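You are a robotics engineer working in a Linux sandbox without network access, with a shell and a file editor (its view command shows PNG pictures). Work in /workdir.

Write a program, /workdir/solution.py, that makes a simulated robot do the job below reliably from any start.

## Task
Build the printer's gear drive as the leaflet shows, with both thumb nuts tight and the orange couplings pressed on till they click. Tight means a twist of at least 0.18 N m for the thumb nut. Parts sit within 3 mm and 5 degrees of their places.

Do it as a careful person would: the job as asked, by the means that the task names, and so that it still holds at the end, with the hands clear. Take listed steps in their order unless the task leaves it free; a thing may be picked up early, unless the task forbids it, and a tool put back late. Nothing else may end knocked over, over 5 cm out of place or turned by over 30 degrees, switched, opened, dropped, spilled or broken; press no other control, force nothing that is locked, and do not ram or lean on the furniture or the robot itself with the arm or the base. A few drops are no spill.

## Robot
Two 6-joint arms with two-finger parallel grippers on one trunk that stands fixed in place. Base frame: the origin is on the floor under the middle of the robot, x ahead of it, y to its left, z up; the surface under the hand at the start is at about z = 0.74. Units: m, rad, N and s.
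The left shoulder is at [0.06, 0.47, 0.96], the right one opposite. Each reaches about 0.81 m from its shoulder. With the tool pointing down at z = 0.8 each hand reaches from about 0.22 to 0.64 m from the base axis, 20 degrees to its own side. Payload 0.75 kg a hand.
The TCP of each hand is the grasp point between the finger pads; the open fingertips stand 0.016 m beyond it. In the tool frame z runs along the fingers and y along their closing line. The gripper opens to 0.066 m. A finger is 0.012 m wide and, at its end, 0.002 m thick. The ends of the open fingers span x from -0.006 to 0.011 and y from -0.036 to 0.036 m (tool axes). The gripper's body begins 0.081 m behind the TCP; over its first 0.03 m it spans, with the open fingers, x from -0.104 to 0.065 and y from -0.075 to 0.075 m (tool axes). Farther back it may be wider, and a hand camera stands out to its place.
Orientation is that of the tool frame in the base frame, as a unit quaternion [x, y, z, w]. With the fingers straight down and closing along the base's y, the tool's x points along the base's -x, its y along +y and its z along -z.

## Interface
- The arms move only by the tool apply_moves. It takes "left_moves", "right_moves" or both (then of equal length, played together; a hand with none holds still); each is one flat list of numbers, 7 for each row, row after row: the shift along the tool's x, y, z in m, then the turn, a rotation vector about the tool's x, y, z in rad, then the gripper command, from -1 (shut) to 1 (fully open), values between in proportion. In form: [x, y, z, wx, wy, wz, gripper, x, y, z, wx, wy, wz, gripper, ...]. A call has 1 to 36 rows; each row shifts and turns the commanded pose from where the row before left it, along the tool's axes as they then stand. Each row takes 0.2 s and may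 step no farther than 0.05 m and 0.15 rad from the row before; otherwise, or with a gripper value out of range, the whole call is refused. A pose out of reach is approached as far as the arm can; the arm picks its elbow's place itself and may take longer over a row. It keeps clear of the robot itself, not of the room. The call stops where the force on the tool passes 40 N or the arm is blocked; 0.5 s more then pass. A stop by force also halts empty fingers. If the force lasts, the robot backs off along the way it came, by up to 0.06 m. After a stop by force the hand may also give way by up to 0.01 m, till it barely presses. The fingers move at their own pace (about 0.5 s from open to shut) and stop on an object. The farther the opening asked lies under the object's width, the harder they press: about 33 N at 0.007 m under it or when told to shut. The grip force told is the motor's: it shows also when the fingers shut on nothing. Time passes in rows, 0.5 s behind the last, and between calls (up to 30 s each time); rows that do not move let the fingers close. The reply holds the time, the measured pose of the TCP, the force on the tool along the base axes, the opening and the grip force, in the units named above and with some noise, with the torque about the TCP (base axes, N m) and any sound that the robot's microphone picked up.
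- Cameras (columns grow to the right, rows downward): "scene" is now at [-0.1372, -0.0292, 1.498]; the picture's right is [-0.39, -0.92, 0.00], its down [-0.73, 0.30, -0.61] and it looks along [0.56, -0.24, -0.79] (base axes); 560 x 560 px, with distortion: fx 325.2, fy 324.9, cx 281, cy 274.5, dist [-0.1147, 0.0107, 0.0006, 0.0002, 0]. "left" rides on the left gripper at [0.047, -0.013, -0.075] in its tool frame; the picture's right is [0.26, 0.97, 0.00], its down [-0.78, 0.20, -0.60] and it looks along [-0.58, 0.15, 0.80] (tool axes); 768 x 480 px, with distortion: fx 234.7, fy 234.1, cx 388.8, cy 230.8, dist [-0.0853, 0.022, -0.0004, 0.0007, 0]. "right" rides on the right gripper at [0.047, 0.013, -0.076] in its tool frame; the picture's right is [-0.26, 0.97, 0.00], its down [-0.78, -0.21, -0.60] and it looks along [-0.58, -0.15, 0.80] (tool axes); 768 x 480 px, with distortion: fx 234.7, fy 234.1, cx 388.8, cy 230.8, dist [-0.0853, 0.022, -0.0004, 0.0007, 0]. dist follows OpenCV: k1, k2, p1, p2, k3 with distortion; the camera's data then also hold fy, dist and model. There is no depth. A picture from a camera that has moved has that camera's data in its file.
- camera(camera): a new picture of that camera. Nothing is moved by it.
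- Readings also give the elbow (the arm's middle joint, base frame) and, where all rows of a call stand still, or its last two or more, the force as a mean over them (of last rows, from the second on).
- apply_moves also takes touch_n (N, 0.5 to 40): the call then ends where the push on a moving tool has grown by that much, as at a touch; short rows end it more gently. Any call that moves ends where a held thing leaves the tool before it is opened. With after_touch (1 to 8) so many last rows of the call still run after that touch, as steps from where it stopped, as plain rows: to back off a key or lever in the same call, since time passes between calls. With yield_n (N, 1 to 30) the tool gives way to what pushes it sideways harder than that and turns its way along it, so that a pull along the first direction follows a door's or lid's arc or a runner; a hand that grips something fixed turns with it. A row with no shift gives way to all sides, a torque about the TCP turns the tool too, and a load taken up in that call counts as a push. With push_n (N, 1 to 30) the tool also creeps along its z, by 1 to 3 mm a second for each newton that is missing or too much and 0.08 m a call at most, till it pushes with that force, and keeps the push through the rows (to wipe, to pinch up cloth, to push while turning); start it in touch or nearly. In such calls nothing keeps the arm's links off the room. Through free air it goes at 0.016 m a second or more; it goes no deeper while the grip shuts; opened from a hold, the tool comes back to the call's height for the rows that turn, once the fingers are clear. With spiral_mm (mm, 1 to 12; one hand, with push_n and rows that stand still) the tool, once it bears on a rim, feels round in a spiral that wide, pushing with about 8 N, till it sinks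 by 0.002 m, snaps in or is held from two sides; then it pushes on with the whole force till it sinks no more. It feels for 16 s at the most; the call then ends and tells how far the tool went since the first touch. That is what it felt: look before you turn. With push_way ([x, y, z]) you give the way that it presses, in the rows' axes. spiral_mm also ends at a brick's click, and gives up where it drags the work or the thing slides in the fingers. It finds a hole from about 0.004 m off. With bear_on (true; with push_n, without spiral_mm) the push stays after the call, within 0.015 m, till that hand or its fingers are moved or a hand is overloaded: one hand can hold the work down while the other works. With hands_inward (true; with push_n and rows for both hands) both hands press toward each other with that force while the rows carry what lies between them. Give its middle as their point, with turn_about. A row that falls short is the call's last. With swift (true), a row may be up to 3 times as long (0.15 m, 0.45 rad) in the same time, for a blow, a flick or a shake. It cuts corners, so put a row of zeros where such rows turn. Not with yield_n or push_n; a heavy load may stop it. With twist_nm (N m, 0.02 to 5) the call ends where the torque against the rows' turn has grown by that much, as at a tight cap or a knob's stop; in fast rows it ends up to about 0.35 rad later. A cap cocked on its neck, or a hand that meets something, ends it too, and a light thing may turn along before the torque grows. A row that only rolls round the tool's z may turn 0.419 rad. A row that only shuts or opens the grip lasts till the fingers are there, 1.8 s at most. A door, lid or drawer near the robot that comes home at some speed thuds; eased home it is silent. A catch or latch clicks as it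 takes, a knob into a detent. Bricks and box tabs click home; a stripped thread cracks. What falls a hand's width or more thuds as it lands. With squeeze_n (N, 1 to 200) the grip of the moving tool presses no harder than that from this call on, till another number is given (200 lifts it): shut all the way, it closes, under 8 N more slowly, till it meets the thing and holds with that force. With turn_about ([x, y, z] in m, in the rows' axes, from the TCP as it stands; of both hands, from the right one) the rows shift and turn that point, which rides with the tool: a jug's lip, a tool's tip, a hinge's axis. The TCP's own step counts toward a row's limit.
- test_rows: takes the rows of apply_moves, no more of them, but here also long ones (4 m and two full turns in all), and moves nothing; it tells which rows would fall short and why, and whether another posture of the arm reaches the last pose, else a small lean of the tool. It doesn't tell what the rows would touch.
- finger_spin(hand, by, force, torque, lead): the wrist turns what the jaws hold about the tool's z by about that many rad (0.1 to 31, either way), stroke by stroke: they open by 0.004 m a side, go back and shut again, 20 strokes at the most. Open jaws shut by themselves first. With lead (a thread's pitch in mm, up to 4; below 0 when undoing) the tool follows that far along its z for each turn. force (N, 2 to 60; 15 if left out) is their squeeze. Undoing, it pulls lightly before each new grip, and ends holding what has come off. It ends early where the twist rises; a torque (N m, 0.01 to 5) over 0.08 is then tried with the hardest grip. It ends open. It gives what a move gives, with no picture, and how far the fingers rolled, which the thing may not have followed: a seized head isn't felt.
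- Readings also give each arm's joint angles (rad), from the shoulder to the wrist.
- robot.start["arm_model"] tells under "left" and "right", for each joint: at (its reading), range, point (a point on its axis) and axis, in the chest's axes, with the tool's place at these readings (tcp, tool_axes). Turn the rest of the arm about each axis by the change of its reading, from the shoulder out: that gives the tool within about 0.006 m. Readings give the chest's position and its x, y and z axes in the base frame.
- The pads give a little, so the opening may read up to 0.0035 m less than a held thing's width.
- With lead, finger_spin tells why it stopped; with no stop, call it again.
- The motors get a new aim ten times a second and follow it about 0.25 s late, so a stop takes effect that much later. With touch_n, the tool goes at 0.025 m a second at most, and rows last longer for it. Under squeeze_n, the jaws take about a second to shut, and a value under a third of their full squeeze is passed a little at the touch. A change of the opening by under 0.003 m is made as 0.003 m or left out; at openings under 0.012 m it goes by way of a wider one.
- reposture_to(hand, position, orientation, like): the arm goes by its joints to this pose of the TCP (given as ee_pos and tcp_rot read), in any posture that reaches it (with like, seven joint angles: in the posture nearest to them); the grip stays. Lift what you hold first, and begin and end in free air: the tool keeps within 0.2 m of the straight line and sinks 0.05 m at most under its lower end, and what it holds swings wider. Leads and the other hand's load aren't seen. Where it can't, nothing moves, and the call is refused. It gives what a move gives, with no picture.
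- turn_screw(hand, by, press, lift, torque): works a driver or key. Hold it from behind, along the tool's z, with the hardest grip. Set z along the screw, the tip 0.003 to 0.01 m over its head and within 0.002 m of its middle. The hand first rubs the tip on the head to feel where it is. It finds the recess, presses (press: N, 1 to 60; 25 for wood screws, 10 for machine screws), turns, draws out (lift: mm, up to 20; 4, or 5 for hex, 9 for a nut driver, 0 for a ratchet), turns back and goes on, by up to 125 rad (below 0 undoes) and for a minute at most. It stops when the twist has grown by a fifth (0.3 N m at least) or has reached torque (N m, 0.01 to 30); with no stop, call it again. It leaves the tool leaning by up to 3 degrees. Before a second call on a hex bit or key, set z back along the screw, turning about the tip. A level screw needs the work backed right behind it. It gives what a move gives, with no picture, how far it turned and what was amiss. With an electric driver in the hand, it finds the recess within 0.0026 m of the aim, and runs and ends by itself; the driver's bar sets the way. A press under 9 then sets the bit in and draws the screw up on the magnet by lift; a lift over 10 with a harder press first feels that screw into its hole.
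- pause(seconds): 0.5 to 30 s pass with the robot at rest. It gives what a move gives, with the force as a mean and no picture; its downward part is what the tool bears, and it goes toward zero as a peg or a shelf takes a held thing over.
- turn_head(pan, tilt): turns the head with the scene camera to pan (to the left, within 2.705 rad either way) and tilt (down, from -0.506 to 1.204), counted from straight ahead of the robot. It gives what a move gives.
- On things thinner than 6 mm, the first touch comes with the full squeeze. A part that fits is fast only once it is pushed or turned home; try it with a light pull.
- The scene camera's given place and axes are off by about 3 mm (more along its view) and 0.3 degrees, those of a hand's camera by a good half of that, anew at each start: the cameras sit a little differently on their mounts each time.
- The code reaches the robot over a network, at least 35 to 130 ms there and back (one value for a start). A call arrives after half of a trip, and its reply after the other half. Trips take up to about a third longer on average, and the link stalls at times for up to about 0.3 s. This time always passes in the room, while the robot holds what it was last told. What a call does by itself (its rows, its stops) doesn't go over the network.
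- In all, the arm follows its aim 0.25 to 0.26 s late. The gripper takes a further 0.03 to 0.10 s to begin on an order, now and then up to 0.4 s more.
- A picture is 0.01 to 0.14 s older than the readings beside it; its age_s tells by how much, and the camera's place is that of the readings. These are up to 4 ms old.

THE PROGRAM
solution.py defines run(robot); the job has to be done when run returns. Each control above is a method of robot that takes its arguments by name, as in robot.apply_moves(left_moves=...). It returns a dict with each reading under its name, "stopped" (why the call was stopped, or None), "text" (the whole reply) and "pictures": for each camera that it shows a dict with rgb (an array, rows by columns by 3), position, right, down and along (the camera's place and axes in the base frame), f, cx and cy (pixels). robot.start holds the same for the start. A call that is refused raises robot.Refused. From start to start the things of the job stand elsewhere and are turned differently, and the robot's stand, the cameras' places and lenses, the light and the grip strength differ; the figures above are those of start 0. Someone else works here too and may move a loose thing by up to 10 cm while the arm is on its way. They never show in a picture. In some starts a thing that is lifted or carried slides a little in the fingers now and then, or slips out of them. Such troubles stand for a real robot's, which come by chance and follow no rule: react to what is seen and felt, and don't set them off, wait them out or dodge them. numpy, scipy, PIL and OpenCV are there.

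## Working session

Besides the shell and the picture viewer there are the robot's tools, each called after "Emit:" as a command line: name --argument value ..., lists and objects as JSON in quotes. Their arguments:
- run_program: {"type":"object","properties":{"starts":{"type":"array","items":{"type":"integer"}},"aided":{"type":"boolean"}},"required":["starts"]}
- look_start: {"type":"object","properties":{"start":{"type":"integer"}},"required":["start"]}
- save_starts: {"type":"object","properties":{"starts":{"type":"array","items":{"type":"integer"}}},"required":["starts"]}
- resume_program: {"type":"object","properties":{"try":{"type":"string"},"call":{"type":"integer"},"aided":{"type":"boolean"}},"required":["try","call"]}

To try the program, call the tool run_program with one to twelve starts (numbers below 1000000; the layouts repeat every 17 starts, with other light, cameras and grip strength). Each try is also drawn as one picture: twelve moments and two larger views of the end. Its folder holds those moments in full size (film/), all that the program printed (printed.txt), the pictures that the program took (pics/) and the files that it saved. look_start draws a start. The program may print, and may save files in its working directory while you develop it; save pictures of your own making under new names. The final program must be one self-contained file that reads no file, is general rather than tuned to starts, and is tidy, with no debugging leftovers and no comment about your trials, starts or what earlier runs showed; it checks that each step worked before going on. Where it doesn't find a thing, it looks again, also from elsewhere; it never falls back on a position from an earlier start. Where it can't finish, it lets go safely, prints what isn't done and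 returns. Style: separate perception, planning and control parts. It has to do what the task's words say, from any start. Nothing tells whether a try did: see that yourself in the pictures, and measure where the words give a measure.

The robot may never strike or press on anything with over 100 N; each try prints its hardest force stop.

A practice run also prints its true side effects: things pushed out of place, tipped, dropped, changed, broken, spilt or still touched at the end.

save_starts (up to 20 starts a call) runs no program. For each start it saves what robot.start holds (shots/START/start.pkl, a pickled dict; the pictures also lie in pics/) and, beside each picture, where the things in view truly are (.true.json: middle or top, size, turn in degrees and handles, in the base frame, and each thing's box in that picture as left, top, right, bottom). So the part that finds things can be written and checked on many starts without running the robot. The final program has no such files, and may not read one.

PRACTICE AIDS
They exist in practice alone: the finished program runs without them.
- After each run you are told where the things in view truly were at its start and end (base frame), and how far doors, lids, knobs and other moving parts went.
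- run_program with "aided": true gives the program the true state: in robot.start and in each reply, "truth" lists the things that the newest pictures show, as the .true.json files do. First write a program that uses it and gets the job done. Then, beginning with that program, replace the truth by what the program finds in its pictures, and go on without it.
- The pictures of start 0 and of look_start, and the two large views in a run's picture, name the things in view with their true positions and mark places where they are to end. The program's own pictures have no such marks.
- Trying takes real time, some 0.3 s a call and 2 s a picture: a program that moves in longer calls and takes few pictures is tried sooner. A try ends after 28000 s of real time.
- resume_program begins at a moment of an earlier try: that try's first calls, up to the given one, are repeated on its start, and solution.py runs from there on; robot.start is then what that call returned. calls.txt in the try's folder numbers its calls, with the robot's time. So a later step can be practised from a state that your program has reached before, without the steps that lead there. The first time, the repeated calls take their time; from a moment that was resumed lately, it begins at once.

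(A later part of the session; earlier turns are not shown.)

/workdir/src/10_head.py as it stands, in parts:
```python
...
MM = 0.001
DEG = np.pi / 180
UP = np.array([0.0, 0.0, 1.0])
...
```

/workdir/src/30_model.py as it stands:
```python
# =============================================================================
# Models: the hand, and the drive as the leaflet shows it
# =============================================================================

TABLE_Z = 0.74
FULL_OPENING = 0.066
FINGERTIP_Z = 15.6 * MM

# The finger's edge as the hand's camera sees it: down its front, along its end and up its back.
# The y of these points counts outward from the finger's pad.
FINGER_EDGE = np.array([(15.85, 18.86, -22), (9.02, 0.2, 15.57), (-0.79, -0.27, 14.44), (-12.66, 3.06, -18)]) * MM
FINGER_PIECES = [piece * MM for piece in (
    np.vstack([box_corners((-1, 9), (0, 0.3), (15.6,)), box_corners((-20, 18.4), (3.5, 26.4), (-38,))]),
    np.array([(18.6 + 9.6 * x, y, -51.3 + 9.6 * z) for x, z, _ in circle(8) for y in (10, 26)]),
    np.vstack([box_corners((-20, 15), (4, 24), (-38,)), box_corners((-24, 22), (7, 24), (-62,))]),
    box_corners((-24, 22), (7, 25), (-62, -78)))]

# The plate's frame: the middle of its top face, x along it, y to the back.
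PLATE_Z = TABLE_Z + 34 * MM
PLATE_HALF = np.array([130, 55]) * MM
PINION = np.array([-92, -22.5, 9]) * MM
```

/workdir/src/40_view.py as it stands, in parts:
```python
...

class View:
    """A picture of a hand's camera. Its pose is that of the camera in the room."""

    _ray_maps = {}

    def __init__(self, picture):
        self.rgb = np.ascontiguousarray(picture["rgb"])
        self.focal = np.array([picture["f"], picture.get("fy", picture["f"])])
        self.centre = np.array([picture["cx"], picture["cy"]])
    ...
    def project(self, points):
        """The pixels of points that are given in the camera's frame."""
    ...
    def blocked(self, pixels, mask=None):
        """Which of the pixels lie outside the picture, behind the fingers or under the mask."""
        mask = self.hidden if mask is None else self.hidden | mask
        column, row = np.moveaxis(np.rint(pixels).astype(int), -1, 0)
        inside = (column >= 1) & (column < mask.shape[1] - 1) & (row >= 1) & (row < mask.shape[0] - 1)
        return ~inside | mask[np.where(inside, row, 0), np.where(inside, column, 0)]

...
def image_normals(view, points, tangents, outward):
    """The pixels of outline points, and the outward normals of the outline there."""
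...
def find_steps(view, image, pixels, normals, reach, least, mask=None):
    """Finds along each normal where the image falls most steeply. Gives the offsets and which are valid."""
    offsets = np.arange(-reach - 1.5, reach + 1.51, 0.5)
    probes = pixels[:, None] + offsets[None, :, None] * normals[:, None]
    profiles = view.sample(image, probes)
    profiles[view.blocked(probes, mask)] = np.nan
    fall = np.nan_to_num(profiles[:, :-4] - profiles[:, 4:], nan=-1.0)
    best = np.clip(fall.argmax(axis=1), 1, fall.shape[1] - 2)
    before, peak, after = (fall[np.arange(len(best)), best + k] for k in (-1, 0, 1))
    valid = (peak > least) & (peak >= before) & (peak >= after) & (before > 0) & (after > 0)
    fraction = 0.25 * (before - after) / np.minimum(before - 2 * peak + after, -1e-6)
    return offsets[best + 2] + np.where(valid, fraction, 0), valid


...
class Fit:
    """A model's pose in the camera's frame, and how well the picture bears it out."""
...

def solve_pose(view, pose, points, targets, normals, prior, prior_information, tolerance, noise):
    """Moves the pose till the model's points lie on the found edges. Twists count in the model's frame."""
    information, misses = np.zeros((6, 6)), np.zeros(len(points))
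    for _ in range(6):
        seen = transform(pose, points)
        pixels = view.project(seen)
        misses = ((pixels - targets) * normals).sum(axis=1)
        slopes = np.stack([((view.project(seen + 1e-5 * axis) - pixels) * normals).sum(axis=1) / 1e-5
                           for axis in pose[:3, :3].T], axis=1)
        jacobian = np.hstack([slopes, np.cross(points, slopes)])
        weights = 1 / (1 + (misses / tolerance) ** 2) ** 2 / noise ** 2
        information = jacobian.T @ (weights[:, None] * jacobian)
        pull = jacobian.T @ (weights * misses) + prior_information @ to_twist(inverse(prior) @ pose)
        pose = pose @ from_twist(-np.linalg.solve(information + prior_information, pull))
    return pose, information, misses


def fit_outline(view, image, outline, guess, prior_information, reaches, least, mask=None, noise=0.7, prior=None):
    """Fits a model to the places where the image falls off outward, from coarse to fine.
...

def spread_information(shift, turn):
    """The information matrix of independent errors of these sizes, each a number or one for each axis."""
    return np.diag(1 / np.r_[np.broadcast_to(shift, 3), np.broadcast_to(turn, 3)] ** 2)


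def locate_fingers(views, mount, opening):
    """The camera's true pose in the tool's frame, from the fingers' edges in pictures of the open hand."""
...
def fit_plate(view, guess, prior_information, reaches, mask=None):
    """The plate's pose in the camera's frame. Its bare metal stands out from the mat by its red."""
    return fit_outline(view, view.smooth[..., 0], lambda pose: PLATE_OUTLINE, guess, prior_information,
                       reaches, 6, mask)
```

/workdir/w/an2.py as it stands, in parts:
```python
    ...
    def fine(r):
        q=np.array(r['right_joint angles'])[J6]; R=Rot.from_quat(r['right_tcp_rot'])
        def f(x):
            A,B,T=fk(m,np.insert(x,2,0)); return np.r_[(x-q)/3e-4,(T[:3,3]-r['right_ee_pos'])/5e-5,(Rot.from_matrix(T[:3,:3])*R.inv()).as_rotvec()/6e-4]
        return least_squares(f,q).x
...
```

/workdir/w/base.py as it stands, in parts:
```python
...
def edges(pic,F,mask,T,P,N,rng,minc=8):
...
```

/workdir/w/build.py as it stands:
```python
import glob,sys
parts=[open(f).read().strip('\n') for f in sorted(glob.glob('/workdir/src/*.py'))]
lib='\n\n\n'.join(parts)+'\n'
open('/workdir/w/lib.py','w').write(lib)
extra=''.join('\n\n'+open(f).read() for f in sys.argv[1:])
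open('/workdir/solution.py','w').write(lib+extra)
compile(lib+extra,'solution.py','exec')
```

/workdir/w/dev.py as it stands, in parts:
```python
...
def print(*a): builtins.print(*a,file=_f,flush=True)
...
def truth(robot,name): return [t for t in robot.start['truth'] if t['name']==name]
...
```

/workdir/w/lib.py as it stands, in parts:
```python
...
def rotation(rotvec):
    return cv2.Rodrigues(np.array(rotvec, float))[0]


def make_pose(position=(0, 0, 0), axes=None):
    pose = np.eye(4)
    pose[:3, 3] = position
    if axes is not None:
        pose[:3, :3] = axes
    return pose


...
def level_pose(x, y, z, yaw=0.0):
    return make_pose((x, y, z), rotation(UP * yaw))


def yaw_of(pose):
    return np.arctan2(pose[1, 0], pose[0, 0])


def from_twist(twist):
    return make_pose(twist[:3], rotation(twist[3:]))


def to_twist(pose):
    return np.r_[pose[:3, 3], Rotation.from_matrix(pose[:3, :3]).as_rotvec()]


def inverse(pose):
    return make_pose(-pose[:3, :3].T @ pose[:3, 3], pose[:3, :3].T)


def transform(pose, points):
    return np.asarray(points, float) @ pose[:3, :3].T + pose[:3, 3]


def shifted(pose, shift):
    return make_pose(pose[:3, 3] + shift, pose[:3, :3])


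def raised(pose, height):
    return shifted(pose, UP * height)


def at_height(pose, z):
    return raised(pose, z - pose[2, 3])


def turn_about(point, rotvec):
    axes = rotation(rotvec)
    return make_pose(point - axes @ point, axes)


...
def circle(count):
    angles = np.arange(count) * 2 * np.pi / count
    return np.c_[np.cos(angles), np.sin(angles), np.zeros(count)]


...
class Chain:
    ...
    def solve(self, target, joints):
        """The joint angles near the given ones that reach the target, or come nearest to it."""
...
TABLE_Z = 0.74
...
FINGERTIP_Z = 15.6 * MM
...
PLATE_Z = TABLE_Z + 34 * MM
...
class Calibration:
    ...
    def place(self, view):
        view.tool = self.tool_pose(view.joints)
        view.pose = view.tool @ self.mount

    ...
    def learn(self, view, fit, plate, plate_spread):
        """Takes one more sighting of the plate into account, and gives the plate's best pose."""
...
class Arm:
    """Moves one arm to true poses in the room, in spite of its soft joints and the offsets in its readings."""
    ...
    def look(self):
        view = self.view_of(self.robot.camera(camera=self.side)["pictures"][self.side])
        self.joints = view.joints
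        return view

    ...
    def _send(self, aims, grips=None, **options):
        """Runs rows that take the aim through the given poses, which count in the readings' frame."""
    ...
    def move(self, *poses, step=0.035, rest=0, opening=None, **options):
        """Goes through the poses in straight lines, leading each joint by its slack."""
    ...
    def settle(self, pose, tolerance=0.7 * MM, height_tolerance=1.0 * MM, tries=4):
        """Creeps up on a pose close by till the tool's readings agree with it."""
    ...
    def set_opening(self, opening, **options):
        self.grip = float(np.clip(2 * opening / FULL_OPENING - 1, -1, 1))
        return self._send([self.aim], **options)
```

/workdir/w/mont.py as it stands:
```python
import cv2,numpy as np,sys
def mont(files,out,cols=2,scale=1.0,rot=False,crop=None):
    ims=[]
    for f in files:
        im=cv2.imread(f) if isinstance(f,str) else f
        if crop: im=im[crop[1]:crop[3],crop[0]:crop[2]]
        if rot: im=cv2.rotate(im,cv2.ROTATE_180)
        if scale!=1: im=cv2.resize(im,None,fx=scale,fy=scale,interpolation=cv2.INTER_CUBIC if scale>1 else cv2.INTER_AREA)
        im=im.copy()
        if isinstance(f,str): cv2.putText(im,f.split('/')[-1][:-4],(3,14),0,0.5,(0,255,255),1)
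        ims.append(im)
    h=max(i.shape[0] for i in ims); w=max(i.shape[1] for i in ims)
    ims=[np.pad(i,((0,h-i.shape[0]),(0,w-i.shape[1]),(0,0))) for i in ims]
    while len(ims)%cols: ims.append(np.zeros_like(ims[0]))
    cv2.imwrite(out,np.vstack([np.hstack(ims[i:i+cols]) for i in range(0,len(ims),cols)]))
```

```bash
cd /workdir && python3 - <<'E'
s=open('src/30_model.py').read()
s=s[:s.index('PINION =')]+'''PINION = np.array([-95, -25, 10]) * MM
PIN_RADIUS = 3 * MM
BORE_RADIUS = 3.3 * MM


@dataclass(frozen=True)
class Kind:
    """A kind of round part. Its frame is the middle of its foot."""
    name: str
    steps: tuple  # (radius, top) of each cylinder, from the foot up, in mm
    tint: tuple  # red and blue against green, and brightness, as logarithms relative to the mat
    tip_height: float  # where the fingertips take it, in mm above its foot
    has_bore: bool = True

    @property
    def stack(self):
        tops = [top for _, top in self.steps]
        return [(radius * MM, low * MM, top * MM) for (radius, top), low in zip(self.steps, [0] + tops)]

    @property
    def radius(self):
        return self.steps[0][0] * MM

    @property
    def height(self):
        return self.steps[-1][1] * MM

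    @property
    def grip_width(self):
        return 2 * self.steps[-1][0] * MM


SPACER = Kind("brass spacer", ((7, 30),), (0.26, -0.53, -0.38), 14)
BLUE = Kind("blue gear", ((13.7, 17), (6.5, 27)), (0.0, 0.39, -0.53), 18.5)
RED = Kind("red gear", ((26.6, 8), (12.7, 17), (6.5, 27)), (0.86, -0.05, -0.43), 18.5)
WHITE = Kind("white gear", ((28.6, 8), (11.7, 17), (6.5, 27)), (0.27, -0.03, 0.40), 18.5)
YELLOW = Kind("yellow gear", ((15.6, 8), (6.5, 18)), (0.38, -0.52, 0.17), 9.5)
GREEN = Kind("green gear", ((22.6, 8), (6.5, 18)), (-0.13, -0.23, 0.0), 9.5)
BLACK = Kind("black gear", ((24.6, 8), (6.5, 18)), (0.27, 0.02, -0.80), 9.5)
NUT = Kind("thumb nut", ((13, 14),), (0.26, 0.01, -0.44), 4)
COUPLING = Kind("orange coupling", ((10, 15),), (0.67, -0.53, -0.09), 4, has_bore=False)
KINDS = (SPACER, BLUE, RED, WHITE, YELLOW, GREEN, BLACK, NUT, COUPLING)


@dataclass(frozen=True)
class Seat:
    """Where a part belongs, in mm in the plate's frame: on a pin, with its foot at a height."""
    name: str
    kind: Kind
    place: tuple
    foot: float
    pin_top: float

    @property
    def pose(self):
        return make_pose(np.r_[self.place, self.foot] * MM)


STUDS = ((-113, 13), (113, -13))
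DRUM_SHAFT, FUSER_SHAFT = (-37.36, -12.22), (69.15, -11.11)
SPACER_SEATS = [Seat("spacer at the pinion's end", SPACER, STUDS[0], 0, 41),
                Seat("spacer at the other end", SPACER, STUDS[1], 0, 41)]
LOWER_SEATS = [Seat("blue gear", BLUE, (10.65, 1.6), 1.5, 34),
               Seat("red gear", RED, (47.3, 14.94), 1.5, 34),
               Seat("white gear", WHITE, (-70.25, -0.25), 1.5, 34)]
UPPER_SEATS = [Seat("middle yellow gear", YELLOW, (-12.29, 17.66), 10.5, 34),
               Seat("outer yellow gear", YELLOW, (87.65, 20.93), 10.5, 34),
               Seat("green gear", GREEN, FUSER_SHAFT, 10.5, 42),
               Seat("black gear", BLACK, DRUM_SHAFT, 10.5, 42)]
NUT_SEATS = [Seat("thumb nut at the pinion's end", NUT, STUDS[0], 32, 41),
             Seat("thumb nut at the other end", NUT, STUDS[1], 32, 41)]
COUPLING_SEATS = [Seat("coupling of the black gear", COUPLING, DRUM_SHAFT, 33, 42),
                  Seat("coupling of the green gear", COUPLING, FUSER_SHAFT, 33, 42)]
PINNED_SEATS = SPACER_SEATS + LOWER_SEATS + UPPER_SEATS

# The cover's frame: the middle of its top face, with the plate's axes.
COVER_HALF = np.array([126, 28]) * MM
COVER_THICKNESS = 2 * MM
COVER_SEAT = make_pose((0, 0, 32 * MM))
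FLANGE_HALF_LENGTH, FLANGE_HEIGHT = 80 * MM, 9 * MM
COVER_LABEL = np.array([16, -18, 0]) * MM
'''
open('src/30_model.py','w').write(s)
open('src/50_parts.py','w').write('''def mat_tint(view):
    """For each pixel: red and blue against green, and brightness, as logarithms relative to the mat."""
    pixels = view.smooth[::4, ::4][~view.hidden[::4, ::4]]
    red, green, blue = pixels.T
    teal = (red < 0.92 * green) & (red > 0.55 * green) & (blue > 0.75 * green) & (blue < 1.2 * green) & (green > 45)
    mat = np.median(pixels[teal], axis=0) if teal.sum() > 200 else np.array([100.0, 130.0, 120.0])
    usual = np.array([75.0, 112.0, 105.0], np.float32)
    change = np.log(view.smooth * (usual / mat).astype(np.float32) + 10) - np.log(usual + 10)
    return np.dstack([change[..., 0] - change[..., 1], change[..., 2] - change[..., 1], change[..., 1]])


def off_mat(tint):
    """From 0 for a pixel of the mat, in light or shade, to 1 for one that surely is something else."""
    return np.clip(np.hypot(tint[..., 0], tint[..., 1]) / 0.2 - 0.15, 0, 1)


def behind_stack(stack, eye, points):
    """Which of the sight lines from the eye through the points meet one of the cylinders."""
    rays = points - eye
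    met = np.zeros(len(points), bool)
    for radius, low, top in stack:
        first, last = (eye[:2] + rays[:, :2] * ((z - eye[2]) / rays[:, 2])[:, None] for z in (top, low))
        run = last - first
        share = np.clip(-(first * run).sum(axis=1) / ((run * run).sum(axis=1) + 1e-12), 0, 1)
        met |= np.linalg.norm(first + share[:, None] * run, axis=1) < radius
    return met


def stack_outline(stack, pose):
    """The outline of stacked cylinders against their background, seen from the camera's origin."""
    eye = inverse(pose)[:3, 3]
    points, tangents, outward = [], [], []
    for radius, low, top in stack:
        ring = circle(int(24 + radius / MM * 2))
        for z in (low, top):
            points.append(ring * radius + UP * z)
            tangents.append(np.cross(UP, ring))
            outward.append(ring)
        if np.hypot(*eye[:2]) > radius:
            for side in (-1, 1):
                angle = np.arctan2(eye[1], eye[0]) + side * np.arccos(radius / np.hypot(*eye[:2]))
                heights = np.arange(low + MM, top, 2 * MM)[:, None]
                outward.append(np.tile([np.cos(angle), np.sin(angle), 0], (len(heights), 1)))
                points.append(outward[-1] * radius + UP * heights)
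                tangents.append(np.tile(UP, (len(heights), 1)))
    points, tangents, outward = (np.vstack(rows) for rows in (points, tangents, outward))
    free = ~behind_stack(stack, eye, points + 0.1 * MM * outward)
    return points[free], tangents[free], outward[free]


def bore_outline(kind):
    ring = circle(24)
    return ring * BORE_RADIUS + UP * kind.height, np.cross(UP, ring), -ring


STANDING = spread_information([30 * MM, 30 * MM, 0.01 * MM], 1e-4)


def fit_silhouette(view, kind, guess, prior_information, reaches, mask=None):
    image = off_mat(mat_tint(view))
    return fit_outline(view, image, lambda pose: stack_outline(kind.stack, pose), guess, prior_information,
                       reaches, 0.2, mask)


def fit_bore(view, kind, guess, prior_information, reaches):
    image = np.log(view.smooth.sum(axis=2) + 40)
    return fit_outline(view, image, lambda pose: bore_outline(kind), guess, prior_information, reaches, 0.1)
''')
E
python3 w/build.py; cat >> w/off.py <<'E'
NAME={'black drum gear':BLACK,'tall blue gear':BLUE,'red double gear':RED,'yellow idler gear':YELLOW,'brass spacer':SPACER,'drive coupling':COUPLING,'thumb nut':NUT,'white double gear':WHITE,'green fuser gear':GREEN}
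def overlay(v,pose,pts,half=70,z=3,centre=None):
    c=v.project(transform(pose,pts)); m=np.rint(c.mean(0) if centre is None else centre).astype(int)
    M=np.array([[z,0,-(m[0]-half)*z],[0,z,-(m[1]-half)*z]],float)
    im=cv2.warpAffine(v.rgb[...,::-1].copy(),M,(2*half*z,2*half*z),flags=cv2.INTER_CUBIC)
    for p in (c-m+half)*z: cv2.circle(im,tuple(np.rint(p*8).astype(int)),8,(255,0,255),-1,cv2.LINE_AA,3)
    return im
E
python3 - <<'E'
import sys; sys.path.insert(0,'/workdir/w')
from off import *
(V,P),(W,Q)=pickle.load(open('w/006.pkl','rb'))
s=np.array([.06,-.47,0]); C=turn_about(s,UP*1.146*DEG)
ims=[]
for v in V[17:33]:
    c=np.array(v.truth['centre'],float)
    if 'black' in v.tag: c[:2]=.302,-.508
    if v.name=='084': continue
    c=transform(C,c); k=NAME[v.tag]; G=level_pose(*c[:2],.74)
    f=fit_silhouette(v,k,inverse(v.pose)@G,STANDING,(8,4,2,2))
    pts=stack_outline(k.stack,f.pose)[0]
    print(v.name,k.name,f.inliers,f.expected,to_twist(inverse(G)@v.pose@f.pose)[:3]*1e3,end=' ')
    if k.has_bore:
        g=fit_bore(v,k,f.pose,STANDING,(3,2,2)); print(g.inliers,g.expected,to_twist(inverse(f.pose)@g.pose)[:3]*1e3,end='')
        pts=np.vstack([pts,bore_outline(k)[0][::2]])
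    print()
    ims.append(overlay(v,f.pose,pts,55))
mont(ims,'w/a.png',5)
E
```

```text
045 black gear 29 62 [-1.13  2.24  0.  ] 0 0 [0. 0. 0.]
048 black gear 31 67 [-0.05  1.44 -0.  ] 10 16 [-1.02 -1.02 -0.  ]
051 blue gear 40 71 [-2.07 -0.43  0.  ] 11 24 [ 0.15  0.23 -0.  ]
054 blue gear 72 80 [-1.98 -0.97  0.  ] 11 24 [-0.38 -0.67 -0.  ]
057 red gear 35 90 [-2.19  1.47  0.  ] 13 24 [ 0.6  -1.21 -0.  ]
060 red gear 37 95 [-0.76  1.12  0.  ] 11 24 [ 0.07 -1.16 -0.  ]
063 yellow gear 31 67 [-2.28  0.73  0.  ] 11 24 [ 0.42 -0.84 -0.  ]
066 yellow gear 31 71 [-1.33  0.3   0.  ] 10 24 [-0.38 -0.66 -0.  ]
070 brass spacer 49 72 [-0.69  0.62  0.  ] 11 24 [ 0.01 -0.12 -0.  ]
072 brass spacer 46 72 [-1.27  0.34  0.  ] 10 24 [ 0.42  0.66 -0.  ]
076 orange coupling 24 62 [-1.99 -0.6   0.  ] 
078 orange coupling 28 62 [-1.46  1.1   0.  ] 
082 thumb nut 36 68 [-1.77  0.78 -0.  ] 10 24 [-0.22  0.13 -0.  ]
088 orange coupling 26 62 [-2.56  1.36  0.  ] 
090 orange coupling 28 62 [-2.26  0.9   0.  ] 
```

View /workdir/w/a.png

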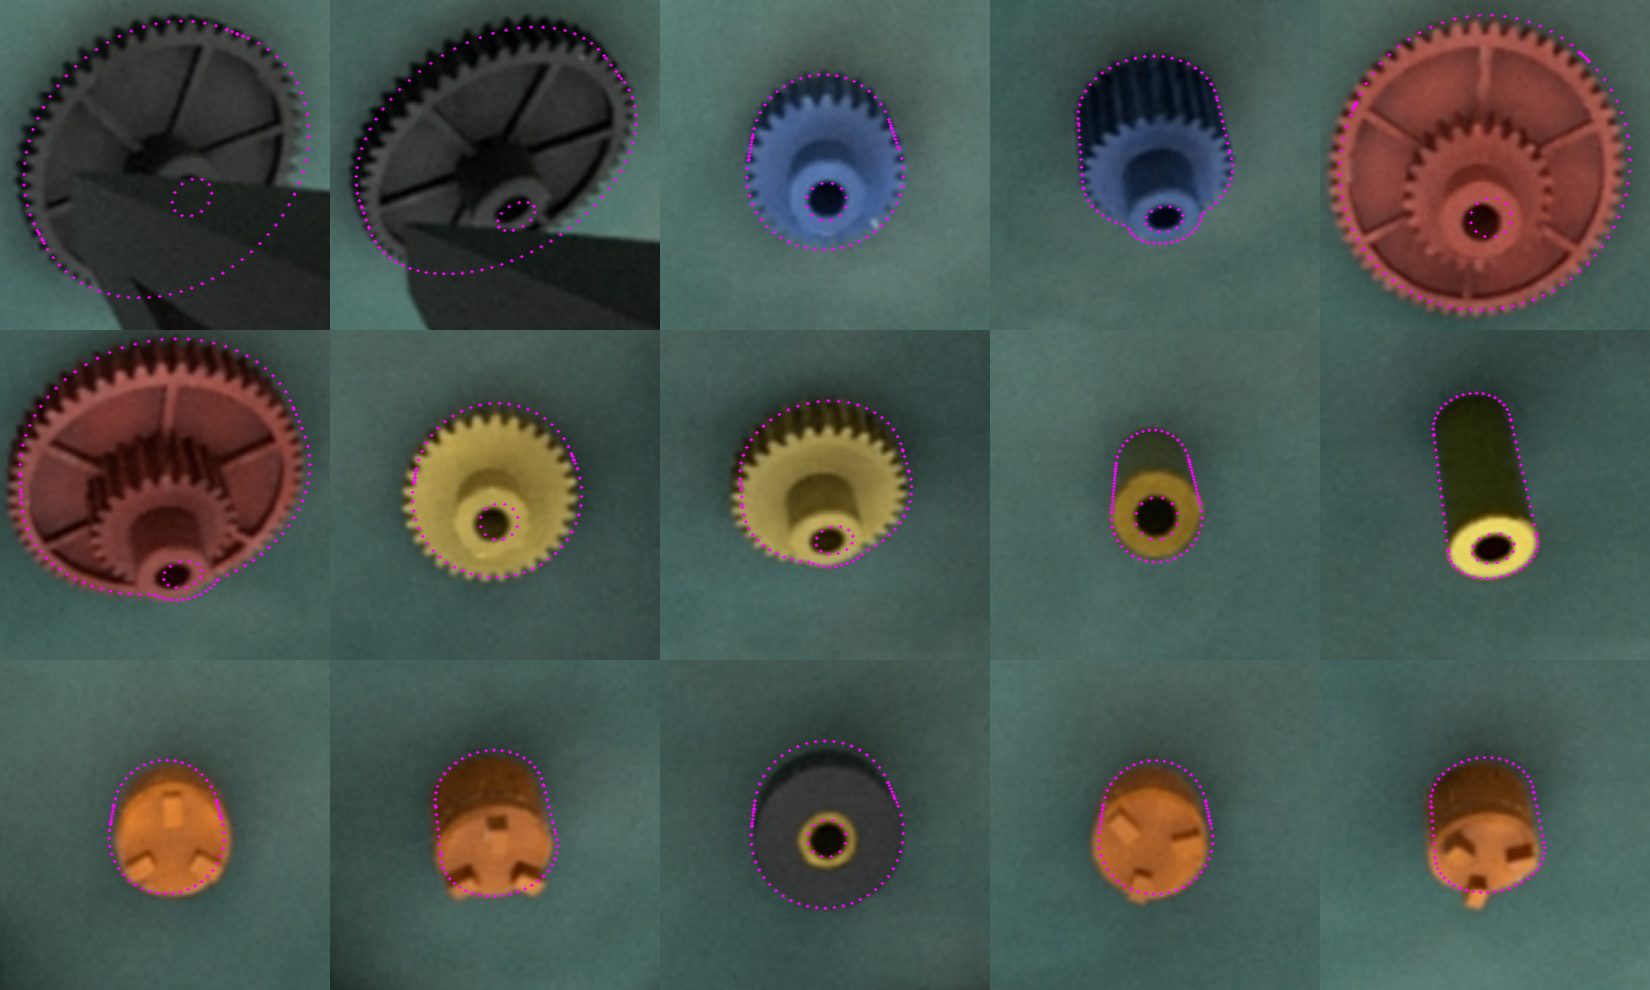

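```bash
cd /workdir && python3 - <<'E'
s=open('src/40_view.py').read()
s=s.replace('''    """Finds along each normal where the image falls most steeply. Gives the offsets and which are valid."""''','''    """Finds along each normal where the image falls, or its colour changes, most steeply.

    Gives the offsets and which of them are valid."""''')
s=s.replace('''    fall = np.nan_to_num(profiles[:, :-4] - profiles[:, 4:], nan=-1.0)
''','''    fall = profiles[:, :-4] - profiles[:, 4:]
    fall = np.nan_to_num(fall if image.ndim == 2 else np.linalg.norm(fall, axis=2), nan=-1.0)
''')
a=s.index('def solve_pose'); b=s.index('def spread_information')
s=s[:a]+'''def solve_pose(view, pose, points, targets, normals, prior, prior_information, tolerance, swell):
    """Moves the pose till the model's points lie on the found edges. Twists count in the model's frame.

    All edges may lie outward or inward alike, by about the swell in pixels."""
    information, misses, common = np.zeros((6, 6)), np.zeros(len(points)), 0.0
    for turn in range(6):
        seen = transform(pose, points)
        pixels = view.project(seen)
        misses = ((pixels - targets) * normals).sum(axis=1)
        slopes = np.stack([((view.project(seen + 1e-5 * axis) - pixels) * normals).sum(axis=1) / 1e-5
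                           for axis in pose[:3, :3].T], axis=1)
        jacobian = np.hstack([slopes, np.cross(points, slopes)])
        scale = tolerance * (2 if turn < 2 and swell else 1)
        weights = 1 / (1 + ((misses - common) / scale) ** 2) ** 2 / EDGE_NOISE ** 2
        shares = weights * swell ** 2 / (weights.sum() * swell ** 2 + 1)
        common = shares @ misses
        misses = misses - common
        information = jacobian.T @ (weights[:, None] * (jacobian - shares @ jacobian))
        pull = jacobian.T @ (weights * misses) + prior_information @ to_twist(inverse(prior) @ pose)
        pose = pose @ from_twist(-np.linalg.solve(information + prior_information, pull))
    return pose, information, misses


def fit_outline(view, image, outline, guess, prior_information, reaches, least, mask=None, swell=0.0, prior=None):
    """Fits a model to the places where the image falls off outward, from coarse to fine.

    outline(pose) gives the model's edge points with their tangents and outward directions."""
    prior = guess if prior is None else prior
    fit = Fit(guess, np.zeros((6, 6)), 0, 0)
    for reach in reaches:
        points, tangents, outward = outline(fit.pose)
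        axes = fit.pose[:3, :3].T
        pixels, normals = image_normals(view, transform(fit.pose, points), tangents @ axes, outward @ axes)
        in_sight = ~view.blocked(pixels, mask)
        if in_sight.sum() < 6:
            return Fit(fit.pose, np.zeros((6, 6)), 0, int(in_sight.sum()))
        points, pixels, normals = points[in_sight], pixels[in_sight], normals[in_sight]
        offsets, valid = find_steps(view, image, pixels, normals, reach, least, mask)
        targets = pixels + offsets[:, None] * normals
        pose, information, misses = solve_pose(view, fit.pose, points[valid], targets[valid], normals[valid],
                                               prior, prior_information, max(0.8, reach / 2), swell)
        fit = Fit(pose, information, int((np.abs(misses) < 0.9).sum()), len(points))
    return fit


'''+s[b:]
s=s.replace('''class View:''','''EDGE_NOISE = 0.7


class View:''')
open('src/40_view.py','w').write(s)
s=open('src/50_parts.py').read()
a=s.index('def fit_silhouette')
s=s[:a]+'''def fit_silhouette(view, kind, guess, prior_information, reaches, mask=None):
    def outline(pose):
        return stack_outline(kind.stack, pose)

    rough = fit_outline(view, off_mat(mat_tint(view)), outline, guess, prior_information, reaches, 0.2, mask, 1.0)
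    return fit_outline(view, view.smooth, outline, rough.pose, prior_information, (2, 2), 8, mask, 0.5, guess)


def fit_bore(view, kind, guess, prior_information, reaches):
    return fit_outline(view, view.smooth.sum(axis=2), lambda pose: bore_outline(kind), guess, prior_information,
                       reaches, 12, swell=1.0)
'''
open('src/50_parts.py','w').write(s)
E
python3 w/build.py; cat > w/t1.py <<'E'
import sys; sys.path.insert(0,'/workdir/w')
from off import *
(V,P),(W,Q)=pickle.load(open('w/006.pkl','rb'))
s=np.array([.06,-.47,0]); C=turn_about(s,UP*1.146*DEG)
ims=[]
for v in V[17:33]:
    c=np.array(v.truth['centre'],float)
    if 'black' in v.tag: c[:2]=.302,-.508
    if v.name=='084': continue
    c=transform(C,c); k=NAME[v.tag]; G=level_pose(*c[:2],.74)
    f=fit_silhouette(v,k,inverse(v.pose)@G,STANDING,(8,4,2))
    pts=stack_outline(k.stack,f.pose)[0]
    print(v.name,k.name,f.inliers,f.expected,to_twist(inverse(G)@v.pose@f.pose)[:3]*1e3,end=' ')
    if k.has_bore:
        g=fit_bore(v,k,f.pose,STANDING,(3,2,2)); print(g.inliers,g.expected,to_twist(inverse(f.pose)@g.pose)[:3]*1e3,end='')
        pts=np.vstack([pts,bore_outline(k)[0][::2]])
    print()
    ims.append(overlay(v,f.pose,pts,55))
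mont(ims,'w/a.png',5)
E
python3 w/t1.py
```

```text
045 black gear 47 64 [-2.22  1.03  0.  ] 0 0 [0. 0. 0.]
048 black gear 52 68 [-1.81  0.48  0.  ] 16 18 [-0.18 -0.03 -0.  ]
051 blue gear 40 71 [-2.55  0.28 -0.  ] 24 24 [ 0.02 -0.53 -0.  ]
054 blue gear 53 80 [-2.44 -0.98 -0.  ] 24 24 [ 0.02  0.16 -0.  ]
057 red gear 47 89 [-1.47  0.15 -0.  ] 24 24 [-0.27 -0.38 -0.  ]
060 red gear 52 95 [-1.24 -0.44  0.  ] 24 24 [ 0.33 -0.18 -0.  ]
063 yellow gear 27 67 [-2.41 -0.51  0.  ] 24 24 [ 0.3  -0.12 -0.  ]
066 yellow gear 45 71 [-1.84 -1.02 -0.  ] 24 24 [ 0.15  0.05 -0.  ]
070 brass spacer 61 72 [-1.38  0.67 -0.  ] 24 24 [ 0.31 -0.09 -0.  ]
072 brass spacer 70 72 [-1.35  0.27 -0.  ] 24 24 [ 0.05  0.02 -0.  ]
076 orange coupling 59 62 [-0.96  0.37 -0.  ] 
078 orange coupling 55 62 [-0.96  0.14 -0.  ] 
082 thumb nut 49 68 [-1.14  0.82  0.  ] 24 24 [-0.23  0.04 -0.  ]
088 orange coupling 56 62 [-1.81  0.18 -0.  ] 
090 orange coupling 56 62 [-1.71 -0.28 -0.  ] 
```

```bash
cd /workdir && cat > w/dev.py <<'E'
import pickle, builtins, time, traceback
np.set_printoptions(precision=2,suppress=True,linewidth=200)
_f=open('out.txt','w')
def print(*a): builtins.print(*a,file=_f,flush=True)
DOWN=np.diag([-1.,1,-1])
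def tool_at(x,y,z,yaw=0,lean=0,roll=0): return make_pose((x,y,z),rotation(UP*yaw*DEG)@rotation([0,-lean*DEG,0])@rotation([roll*DEG,0,0])@DOWN)
def truth(robot,name): return [t for t in robot.start['truth'] if t['name']==name]
def devcal(robot,a):
    t=truth(robot,'drive plate')[0]; plate=level_pose(*t['centre'][:2],PLATE_Z,t['yaw']*DEG); x,y=t['centre'][:2]
    views=[]
    for p in [tool_at(x-.03,y,0.95,15),tool_at(x-.04,y,0.90,-45),tool_at(x-.02,y+.0,0.89,80),tool_at(x-.04,y-.03,0.93,15,-12),tool_at(x-.03,y,0.90,15,15),tool_at(x-.03,y-.03,0.90,40,0,20)]:
        a.move(p,rest=2); views.append(a.look())
    m,sup=locate_fingers(views,a.calibration.told_mount,a.opening); a.calibration.mount=a.calibration.finger_mount=m
    print('mount',(m[:3,3]-a.calibration.told_mount[:3,3])*1e3,sup)
    for i,v in enumerate(views):
        a.calibration.place(v)
        f=fit_plate(v,inverse(v.pose)@plate,spread_information(.05,.3),(30,15,8,4,2,2) if i==0 else (12,6,3,2,2))
        if f.support>.8: plate=a.calibration.learn(v,f,plate,[.02,.02,.1])
        a.calibration.place(v)
    print('cal',f.inliers,f.expected,a.calibration.offsets/DEG,a.calibration.spread/DEG,plate[:2,3]*1e3,yaw_of(plate)/DEG)
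    s=np.array([.06,-.47,0]); u=np.r_[x,y,0]-s; e=plate[:3,3]-s
    a.fix=turn_about(s,UP*(np.arctan2(e[1],e[0])-np.arctan2(u[1],u[0])))
    return plate
def dpick(a,kind,xy,yaw=0,along=.0035):
    x,y,_=transform(a.fix,[*xy,0]); G=level_pose(x,y,TABLE_Z)
    a.move(at_height(a.pose,max(.88,a.pose[2,3])),tool_at(x,y,.88,yaw),tool_at(x,y,TABLE_Z+kind.height+.04,yaw),rest=2,opening=kind.grip_width+.018)
    v=a.look(); f=fit_silhouette(v,kind,inverse(v.pose)@G,STANDING,(16,8,4,2)); G2=v.pose@f.pose
    print('pick',kind.name,f.inliers,f.expected,(G2-G)[:3,3]*1e3)
    T=tool_at(*G2[:2,3],TABLE_Z+kind.tip_height*MM+FINGERTIP_Z,yaw)@make_pose((-along,0,0))
    a.move(raised(T,.012)); a.move(raised(T,.004)); a.move(T); a.settle(T); print(' at',to_twist(inverse(T)@a.pose)*1e3,a.force)
    a.set_opening(0); print(' shut',a.opening,a.reading['right_grip_force'],a.force,to_twist(inverse(T)@a.pose)*1e3)
    v=a.look(); f=fit_silhouette(v,kind,inverse(v.pose)@G2,STANDING,(6,3,2)); held=a.calibration.mount@f.pose
    print(' sil',f.inliers,f.expected,held[:3,3]*1e3)
    if kind.has_bore:
        f=fit_bore(v,kind,f.pose,STANDING,(3,2,2)); held=a.calibration.mount@f.pose; print(' bore',f.inliers,f.expected,held[:3,3]*1e3)
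    a.move(at_height(a.pose,.88),rest=1); v=a.look()
    if kind.has_bore:
        g=fit_bore(v,kind,f.pose,STANDING,(3,2,2)); print(' lifted',g.inliers,g.expected,(a.calibration.mount@g.pose)[:3,3]*1e3,a.opening)
    return held
def dplate(a,plate,held=None,kind=None):
    v=a.look(); mask=None
    f=fit_plate(v,inverse(v.pose)@plate,spread_information(.004,.02),(8,4,2,2),mask); loc=v.pose@f.pose
    print('  plate',f.inliers,f.expected,to_twist(inverse(plate)@loc)*1e3); return loc
def dtarget(loc,seat,held,yaw,height,off=(0,0)):
    "tool pose with the part's foot at height (m) over the plate"
    want=tool_at(0,0,0,yaw)@held; P=loc@make_pose(np.r_[np.array(seat.place)*MM,height]); P=P@level_pose(0,0,0,yaw_of(want)-yaw_of(P))
    return P@inverse(held)@make_pose((*off,0))
def rel(a,loc,seat,held):
    p=inverse(loc)@a.pose@held; return np.r_[p[:3,3]*1e3-np.r_[seat.place,0],p[:2,2]/DEG]
def dhover(a,plate,seat,held,yaw,off=(0,0)):
    top=seat.pin_top*MM
    T=dtarget(plate,seat,held,yaw,top+.025,off); a.move(at_height(a.pose,max(a.pose[2,3],T[2,3]+.01)),raised(T,.01),T)
    a.move(dtarget(plate,seat,held,yaw,top+.012,off),rest=2); loc=dplate(a,plate)
    a.move(dtarget(loc,seat,held,yaw,top+.006,off)); print('  6',rel(a,loc,seat,held))
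    T=dtarget(loc,seat,held,yaw,top+.003,off); a.move(T); print('  3',rel(a,loc,seat,held)); a.settle(T,.4*MM,1.5*MM); print('  s',rel(a,loc,seat,held),a.force)
    return loc
E
cat > w/e2.py <<'E'
def run(robot):
    a=Arm(robot,'right'); plate=devcal(robot,a)
    held=dpick(a,SPACER,(.329,-.068),30); seat=SPACER_SEATS[0]; yaw=15
    for off in((0,0),(0,.001),(0,-.0016),(.0016,0),(-.0022,0),(0,.003)):
        print('OFF',off); loc=dhover(a,plate,seat,held,yaw,off)
        a.move(dtarget(loc,seat,held,yaw,.031,off),step=.003,touch_n=8); print('  in',rel(a,loc,seat,held),a.force,a.reading['stopped']); dplate(a,plate)
    print(a.reading['text'])
    a._send([a.aim]*3,push_n=8,spiral_mm=4); print('  spiral',rel(a,loc,seat,held),a.force,a.reading['stopped']); print(a.reading['text'])
    a._send([a.aim]*3); print('  still',rel(a,loc,seat,held),a.force); dplate(a,plate)
    a.move(dtarget(loc,seat,held,yaw,0),step=.004,touch_n=8); print('  down',rel(a,loc,seat,held),a.force,a.reading['stopped']); dplate(a,plate)
    a.set_opening(.024); a.move(raised(a.pose,.05)); a.look()
    seat=COUPLING_SEATS[1]; held=dpick(a,COUPLING,(.416,-.111),30); loc=dhover(a,plate,seat,held,yaw)
    a.move(dtarget(loc,seat,held,yaw,.030),step=.003,touch_n=6); print('  in',rel(a,loc,seat,held),a.force,a.reading['stopped']); print(a.reading['text']); dplate(a,plate)
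    for f in(6,12,20,28):
        a._send([a.aim]*8,push_n=f); print('  push',f,rel(a,loc,seat,held),a.force,a.reading['stopped'],[k for k in a.reading if 'sound' in k or 'heard' in k]); print(a.reading['text'][-400:])
    dplate(a,plate); a.set_opening(.032); a.move(raised(a.pose,.05)); a.look()
    T=tool_at(*transform(plate,[.01065,.0016,0])[:2],PLATE_Z+.012+FINGERTIP_Z,20)@make_pose((-.0035,0,0))
    a.move(raised(T,.06),raised(T,.01),opening=.02); a.move(T); a.settle(T); a.set_opening(0); print('pin',a.opening,a.force); dplate(a,plate)
    for k in range(3):
        a.move(shifted(a.pose,[-.008,0,0]),step=.004,rest=2); print('drag',(a.pose-T)[:3,3]*1e3,a.force,a.reading['stopped']); dplate(a,plate)
    a.set_opening(.02); a.move(raised(a.pose,.07)); dplate(a,plate)
E
python3 w/build.py w/dev.py w/e2.py
```

```text
(no output)
```

Emit:
run_program --starts '[0]' --aided true

```text
start 0: the program ran to its end; ended at 138 s after 138 calls; force stops 2, the hardest at 43 N; side effects: none; picture: runs/007_start0/film.png
truly, at the start (base frame, m): drive plate middle [0.464, -0.285, 0.778], turned -78.0 degrees; white double gear middle [0.297, 0.155, 0.753], turned -144.0 degrees; black drum gear middle [0.294, -0.563, 0.749], turned 156.0 degrees; yellow idler gear middle [0.449, 0.099, 0.749], turned 86.0 degrees; tall blue gear middle [0.392, -0.651, 0.753], turned 91.0 degrees; red double gear middle [0.586, -0.491, 0.753], turned 102.0 degrees; green fuser gear middle [0.501, -0.06, 0.749], turned -156.0 degrees; yellow idler gear middle [0.462, -0.459, 0.749], turned 85.0 degrees; gear cover middle [0.325, -0.264, 0.745], turned -87.0 degrees; brass spacer middle [0.49, 0.091, 0.755], turned 125.0 degrees; brass spacer middle [0.329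, -0.068, 0.755], turned 129.0 degrees; thumb nut middle [0.339, 0.086, 0.747], turned -6.0 degrees; drive coupling middle [0.416, -0.111, 0.749], turned 46.0 degrees; thumb nut middle [0.244, -0.285, 0.747], turned 0.0 degrees; drive coupling middle [0.268, -0.625, 0.749], turned -152.0 degrees; leaflet middle [0.735, -0.213, 0.873], turned -91.0 degrees
truly, at the end (base frame, m): drive plate middle [0.442, -0.297, 0.778], turned -86.0 degrees; white double gear middle [0.297, 0.155, 0.753], turned -144.0 degrees; black drum gear middle [0.294, -0.563, 0.749], turned 156.0 degrees; yellow idler gear middle [0.449, 0.099, 0.749], turned 86.0 degrees; tall blue gear middle [0.392, -0.651, 0.753], turned 91.0 degrees; red double gear middle [0.586, -0.491, 0.753], turned 102.0 degrees; green fuser gear middle [0.501, -0.06, 0.749], turned -156.0 degrees; yellow idler gear middle [0.462, -0.459, 0.749], turned 85.0 degrees; gear cover middle [0.325, -0.264, 0.745], turned -87.0 degrees; brass spacer middle [0.49, 0.091, 0.755], turned 125.0 degrees; brass spacer middle [0.446, -0.183, 0.789], turned 118.0 degrees; thumb nut middle [0.339, 0.086, 0.747], turned -6.0 degrees; drive coupling middle [0.444, -0.382, 0.784], turned 118.0 degrees; thumb nut middle [0.244, -0.285, 0.747], turned 0.0 degrees; drive coupling middle [0.268, -0.625, 0.749], turned -152.0 degrees; leaflet middle [0.735, -0.213, 0.873], turned -91.0 degrees
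```

```bash
cd /workdir && cat runs/007_start0/out.txt | grep -v '^left_\|^chest\|elbow\|^head' | cut -c1-420
```

```text
mount [-1.14  1.59  2.12] 1.0
cal 294 298 [ 0.01 -0.27  0.28  3.04  0.17  1.19] [1.07 0.27 0.4  0.1  0.18 0.31] [ 458.84 -276.94] -76.89405843061475
pick brass spacer 64 72 [-1.11  0.51 -0.  ]
 at [ 0.05 -0.61  0.16  0.49 -2.01 -2.83] [ 4.2  6.3 -2.7]
 shut 0.0126 32.6 [ 2.7  3.6 -0.5] [ 0.26 -1.32  0.27  4.62 -0.97 -3.35]
 sil 27 28 [ 3.39 -0.19 28.93]
 bore 17 19 [ 3.16 -0.11 28.93]
 lifted 17 19 [ 3.18 -0.11 28.93] 0.0126
OFF (0, 0)
  plate 296 320 [-0.09 -0.51 -0.72 -0.94 -1.31  0.22]
  6 [-1.15 -1.04 47.45 -0.05  0.04]
  3 [ 0.21 -0.58 41.35 -0.08  0.11]
  s [ 0.18  0.07 45.25  0.08 -0.06] [-10.9  -9.3   0.1]
  in [-0.54  1.08 31.98  0.02 -0.11] [0.8 0.5 4.4] None
  plate 245 265 [-0.02 -0.54 -0.74 -0.23 -2.45 -0.2 ]
OFF (0, 0.001)
  plate 297 320 [-0.24 -0.9  -0.74  0.51 -1.89  2.36]
  6 [-1.43 -0.27 47.44  0.23 -0.  ]
  3 [-1.08 -0.16 44.4   0.16 -0.11]
  s [-1.08 -0.16 44.4   0.16 -0.11] [1.6 2.4 4.3]
  in [-0.66 -0.83 42.25 -0.12 -0.07] [-1.  -1.1 -1.1] stopped in row 3 (right hand): the force on the tool changed by as much as was asked; the commanded pose now lies on the row's line, as far along as the tool got
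  plate 274 294 [-0.06 -0.82 -1.02  0.18 -2.53  2.41]
OFF (0, -0.0016)
  plate 294 317 [-0.21 -0.8  -0.88 -0.48 -1.61  2.01]
  6 [ 1.86 -0.66 48.08  0.1  -0.04]
  3 [ 1.37 -0.49 42.95  0.07  0.06]
  s [ 1.55  0.31 44.13  0.04 -0.02] [ 1.5  0.8 -6.6]
  in [ 2.26  0.72 44.3  -0.14 -0.14] [-5.4 -3.9 -0.8] stopped in row 2 (right hand): the force on the tool changed by as much as was asked; the commanded pose now lies on the row's line, as far along as the tool got
  plate 279 296 [-0.09 -0.88 -0.62 -0.53 -1.67  1.86]
OFF (0.0016, 0)
  plate 295 318 [-0.37 -0.92 -0.6  -0.67 -1.18  1.98]
  6 [-0.35 -1.52 47.3  -0.09 -0.38]
  3 [-0.1  -1.41 44.1   0.09 -0.12]
  s [-0.1  -1.41 44.1   0.09 -0.12] [-5.7 -3.2  2.2]
  in [ 0.72 -2.94 42.14 -0.11  0.36] [-4.2 -2.2 -1.2] stopped in row 4 (right hand): the force on the tool changed by as much as was asked; the commanded pose now lies on the row's line, as far along as the tool got
  plate 272 295 [-0.17 -0.88 -0.69 -0.64 -2.26  2.12]
OFF (-0.0022, 0)
  plate 292 317 [-0.32 -0.85 -0.76 -0.51 -1.65  2.14]
  6 [ 0.73  2.24 46.52  0.01  0.15]
  3 [-0.73  2.53 45.14  0.02 -0.03]
  s [ 1.16  1.63 43.91  0.05  0.06] [15.1 10.9 -5.3]
  in [-0.26  0.95 32.67 -0.06  0.27] [-1.3 -1.2  4.1] None
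  plate 251 269 [-0.13 -0.72 -0.69  0.01 -2.57  2.  ]
OFF (0, 0.003)
  plate 296 319 [-0.35 -0.78 -0.73 -0.13 -2.08  3.64]
  6 [-1.88 -0.52 46.69  0.15 -0.24]
  3 [-2.05 -1.47 43.12 -0.21  0.27]
  s [-3.13  0.51 43.91  0.18 -0.24] [-7.9 -7.  -0.7]
  in [-3.71  2.17 42.13  0.3  -0.52] [-0.8 -0.1 -1.1] stopped in row 4 (right hand): the force on the tool changed by as much as was asked; the commanded pose now lies on the row's line, as far along as the tool got
  plate 267 285 [-0.14 -1.15 -0.77 -0.75 -2.04  3.15]
clock: 76.6
right_ee_pos: [0.4561, -0.1651, 0.8434]
right_tcp_rot: [-0.152, 0.988, -0.02, 0.018]
right_wrist_force: [-0.8, -0.1, -1.1]
right_wrist_torque: [0.15, -0.24, 0.0]
right_width: 0.0122
right_grip_force: 33.0
right_joint angles: [0.677, 0.628, 0.0, 1.372, -0.059, 1.133, 0.398]
right joints allow a turn about the tool's z of: [2.618, -3.316]
stopped in row 4 (right hand): the force on the tool changed by as much as was asked; the commanded pose now lies on the row's line, as far along as the tool got
  spiral [ 0.94 -1.79 32.35  0.71 -0.58] [ 0.   0.  -0.1] stopped in row 3 (right hand): it sank and bears again, or is held from two sides; the commanded pose is now the measured one
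clock: 89.0
right_ee_pos: [0.4531, -0.1707, 0.8336]
right_tcp_rot: [-0.156, 0.987, -0.016, 0.018]
right_wrist_force: [0.0, 0.0, -0.1]
right_mean force: [1.0, 0.8, 10.41]
right_wrist_torque: [0.15, -0.09, -0.01]
right_width: 0.0122
right_grip_force: 33.2
right_joint angles: [0.67, 0.623, 0.0, 1.417, -0.052, 1.087, 0.38]
right joints allow a turn about the tool's z of: [2.618, -3.316]
the right tool went since the first touch: [-0.0039, -0.0061, -0.0097]
stopped in row 3 (right hand): it sank and bears again, or is held from two sides; the commanded pose is now the measured one
  still [ 0.94 -1.79 32.45  0.71 -0.58] [0.6 0.2 0.2]
  plate 242 260 [ 0.3  -2.71 -0.78 -0.42 -2.64 14.82]
  down [ 0.57 -1.7  24.06  0.46 -0.5 ] [-2.3 -3.4 -2.8] stopped in row 4 (right hand): the force on the tool changed by as much as was asked; the commanded pose now lies on the row's line, as far along as the tool got
  plate 222 243 [ 0.39 -2.59 -0.82  0.45 -2.62 14.64]
pick orange coupling 52 62 [-0.73  0.08 -0.  ]
 at [-0.11 -0.62  0.57  4.09 -0.84 -3.2 ] [-1.6 -2.2 -0.4]
 shut 0.0187 33.2 [-0.8 -1.5 -0.1] [-1.07  0.78  0.38  0.68 -6.95 -3.69]
 sil 25 29 [ 3.6  -0.25 19.03]
  plate 188 203 [ 0.71 -1.33  0.09 -1.24  0.77 13.78]
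  6 [-0.49 -1.69 47.08 -0.03  0.46]
  3 [-0.05  0.77 45.06  0.06 -0.07]
  s [ 0.42  1.15 44.15 -0.02 -0.02] [-11.8  -3.1   0.8]
  in [-0.14  0.76 43.68 -0.12  0.2 ] [-3.1 -1.3 -1.9] stopped in row 3 (right hand): the force on the tool changed by as much as was asked; the commanded pose now lies on the row's line, as far along as the tool got
clock: 113.2
right_ee_pos: [0.4721, -0.354, 0.8362]
right_tcp_rot: [-0.155, 0.988, -0.022, 0.006]
right_wrist_force: [-3.1, -1.3, -1.9]
right_wrist_torque: [0.06, -0.31, 0.04]
right_width: 0.0187
right_grip_force: 33.2
right_joint angles: [0.295, 0.436, 0.0, 1.742, -0.056, 0.96, 0.016]
right joints allow a turn about the tool's z of: [2.967, -2.967]
stopped in row 3 (right hand): the force on the tool changed by as much as was asked; the commanded pose now lies on the row's line, as far along as the tool got
  plate 171 182 [ 0.75 -1.38  0.05 -4.32  0.7  14.04]
  push 6 [-0.17  2.68 43.28 -0.09 -0.28] [-6.9 -1.5  8.5] None []
ght_wrist_torque: [0.08, -0.2, 0.06]
right_width: 0.0187
right_grip_force: 33.0
right_joint angles: [0.295, 0.436, 0.0, 1.742, -0.056, 0.951, 0.016]
right joints allow a turn about the tool's z of: [2.967, -2.967]
  push 12 [-0.34  4.41 42.14 -0.07 -0.66] [-4.5 -1.7 15.1] None []
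ght_wrist_torque: [-0.1, 0.45, -0.07]
right_width: 0.0184
right_grip_force: 32.4
right_joint angles: [0.295, 0.44, 0.0, 1.742, -0.056, 0.942, 0.017]
right joints allow a turn about the tool's z of: [2.967, -2.967]
  push 20 [ 0.02 11.61 28.47 -0.1  -1.96] [ 3.4  0.5 13.5] None []
15.32]
right_wrist_torque: [-0.02, 0.38, -0.06]
right_width: 0.018
right_grip_force: 32.4
right_joint angles: [0.295, 0.473, 0.0, 1.742, -0.058, 0.887, 0.017]
right joints allow a turn about the tool's z of: [2.967, -2.967]
  push 28 [ 6.12 10.26 -2.   -0.33 -1.6 ] [-7.7 -2.3 29.5] None []
t_wrist_torque: [0.08, -0.09, -0.25]
right_width: 0.0173
right_grip_force: 32.7
right_joint angles: [0.283, 0.534, 0.0, 1.758, -0.063, 0.815, 0.04]
right joints allow a turn about the tool's z of: [2.967, -2.967]
  plate 102 109 [ 1.9  -3.03 -0.85  2.33  0.03 -6.  ]
pin 0.0036 [ 1.7 -0.8  1.1]
  plate 154 186 [  0.86  -6.54  -0.27   3.22  -3.41 -26.42]
drag [-2.43 -0.24  8.93] [6.6 3.3 0.5] stopped in row 4 (right hand): the held thing left the tool; the commanded pose is now the measured one
  plate 164 179 [  2.76 -12.26  -0.39   1.69   3.03 -58.44]
drag [-5.52 -0.95 10.11] [18.6  7.6 -5.5] None
  plate 160 177 [  3.6  -14.7   -0.     2.64   3.38 -75.17]
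drag [-11.16  -1.52  12.46] [17.6  6.4 -3.4] None
  plate 98 271 [  -6.92   -9.98    0.15   -2.52  -79.4  -107.55]
  plate 23 262 [  3.73   5.18  -2.84 -50.8  -13.04  -6.08]
```

```bash
cd /workdir && ls runs/007_start0/pics/*right.png | xargs -n1 basename | tr '\n' ' '; python3 - <<'E'
import sys,glob; sys.path.insert(0,'/workdir/w')
from mont import mont
f=sorted(glob.glob('runs/007_start0/pics/*_right.png'))[7:]
mont([f[i] for i in (0,1,2,3,4,16,17,19,21,22,23,24)],'w/a.png',4,1,crop=(200,40,600,340))
E
```

```text
000_right.png 002_right.png 004_right.png 007_right.png 009_right.png 011_right.png 014_right.png 016_right.png 026_right.png 029_right.png 032_right.png 041_right.png 044_right.png 049_right.png 052_right.png 061_right.png 065_right.png 069_right.png 073_right.png 082_right.png 086_right.png 095_right.png 099_right.png 101_right.png 104_right.png 107_right.png 116_right.png 118_right.png 122_right.png 131_right.png 137_right.png 140_right.png 149_right.png 151_right.png 154_right.png 156_right.png 159_right.png 
```

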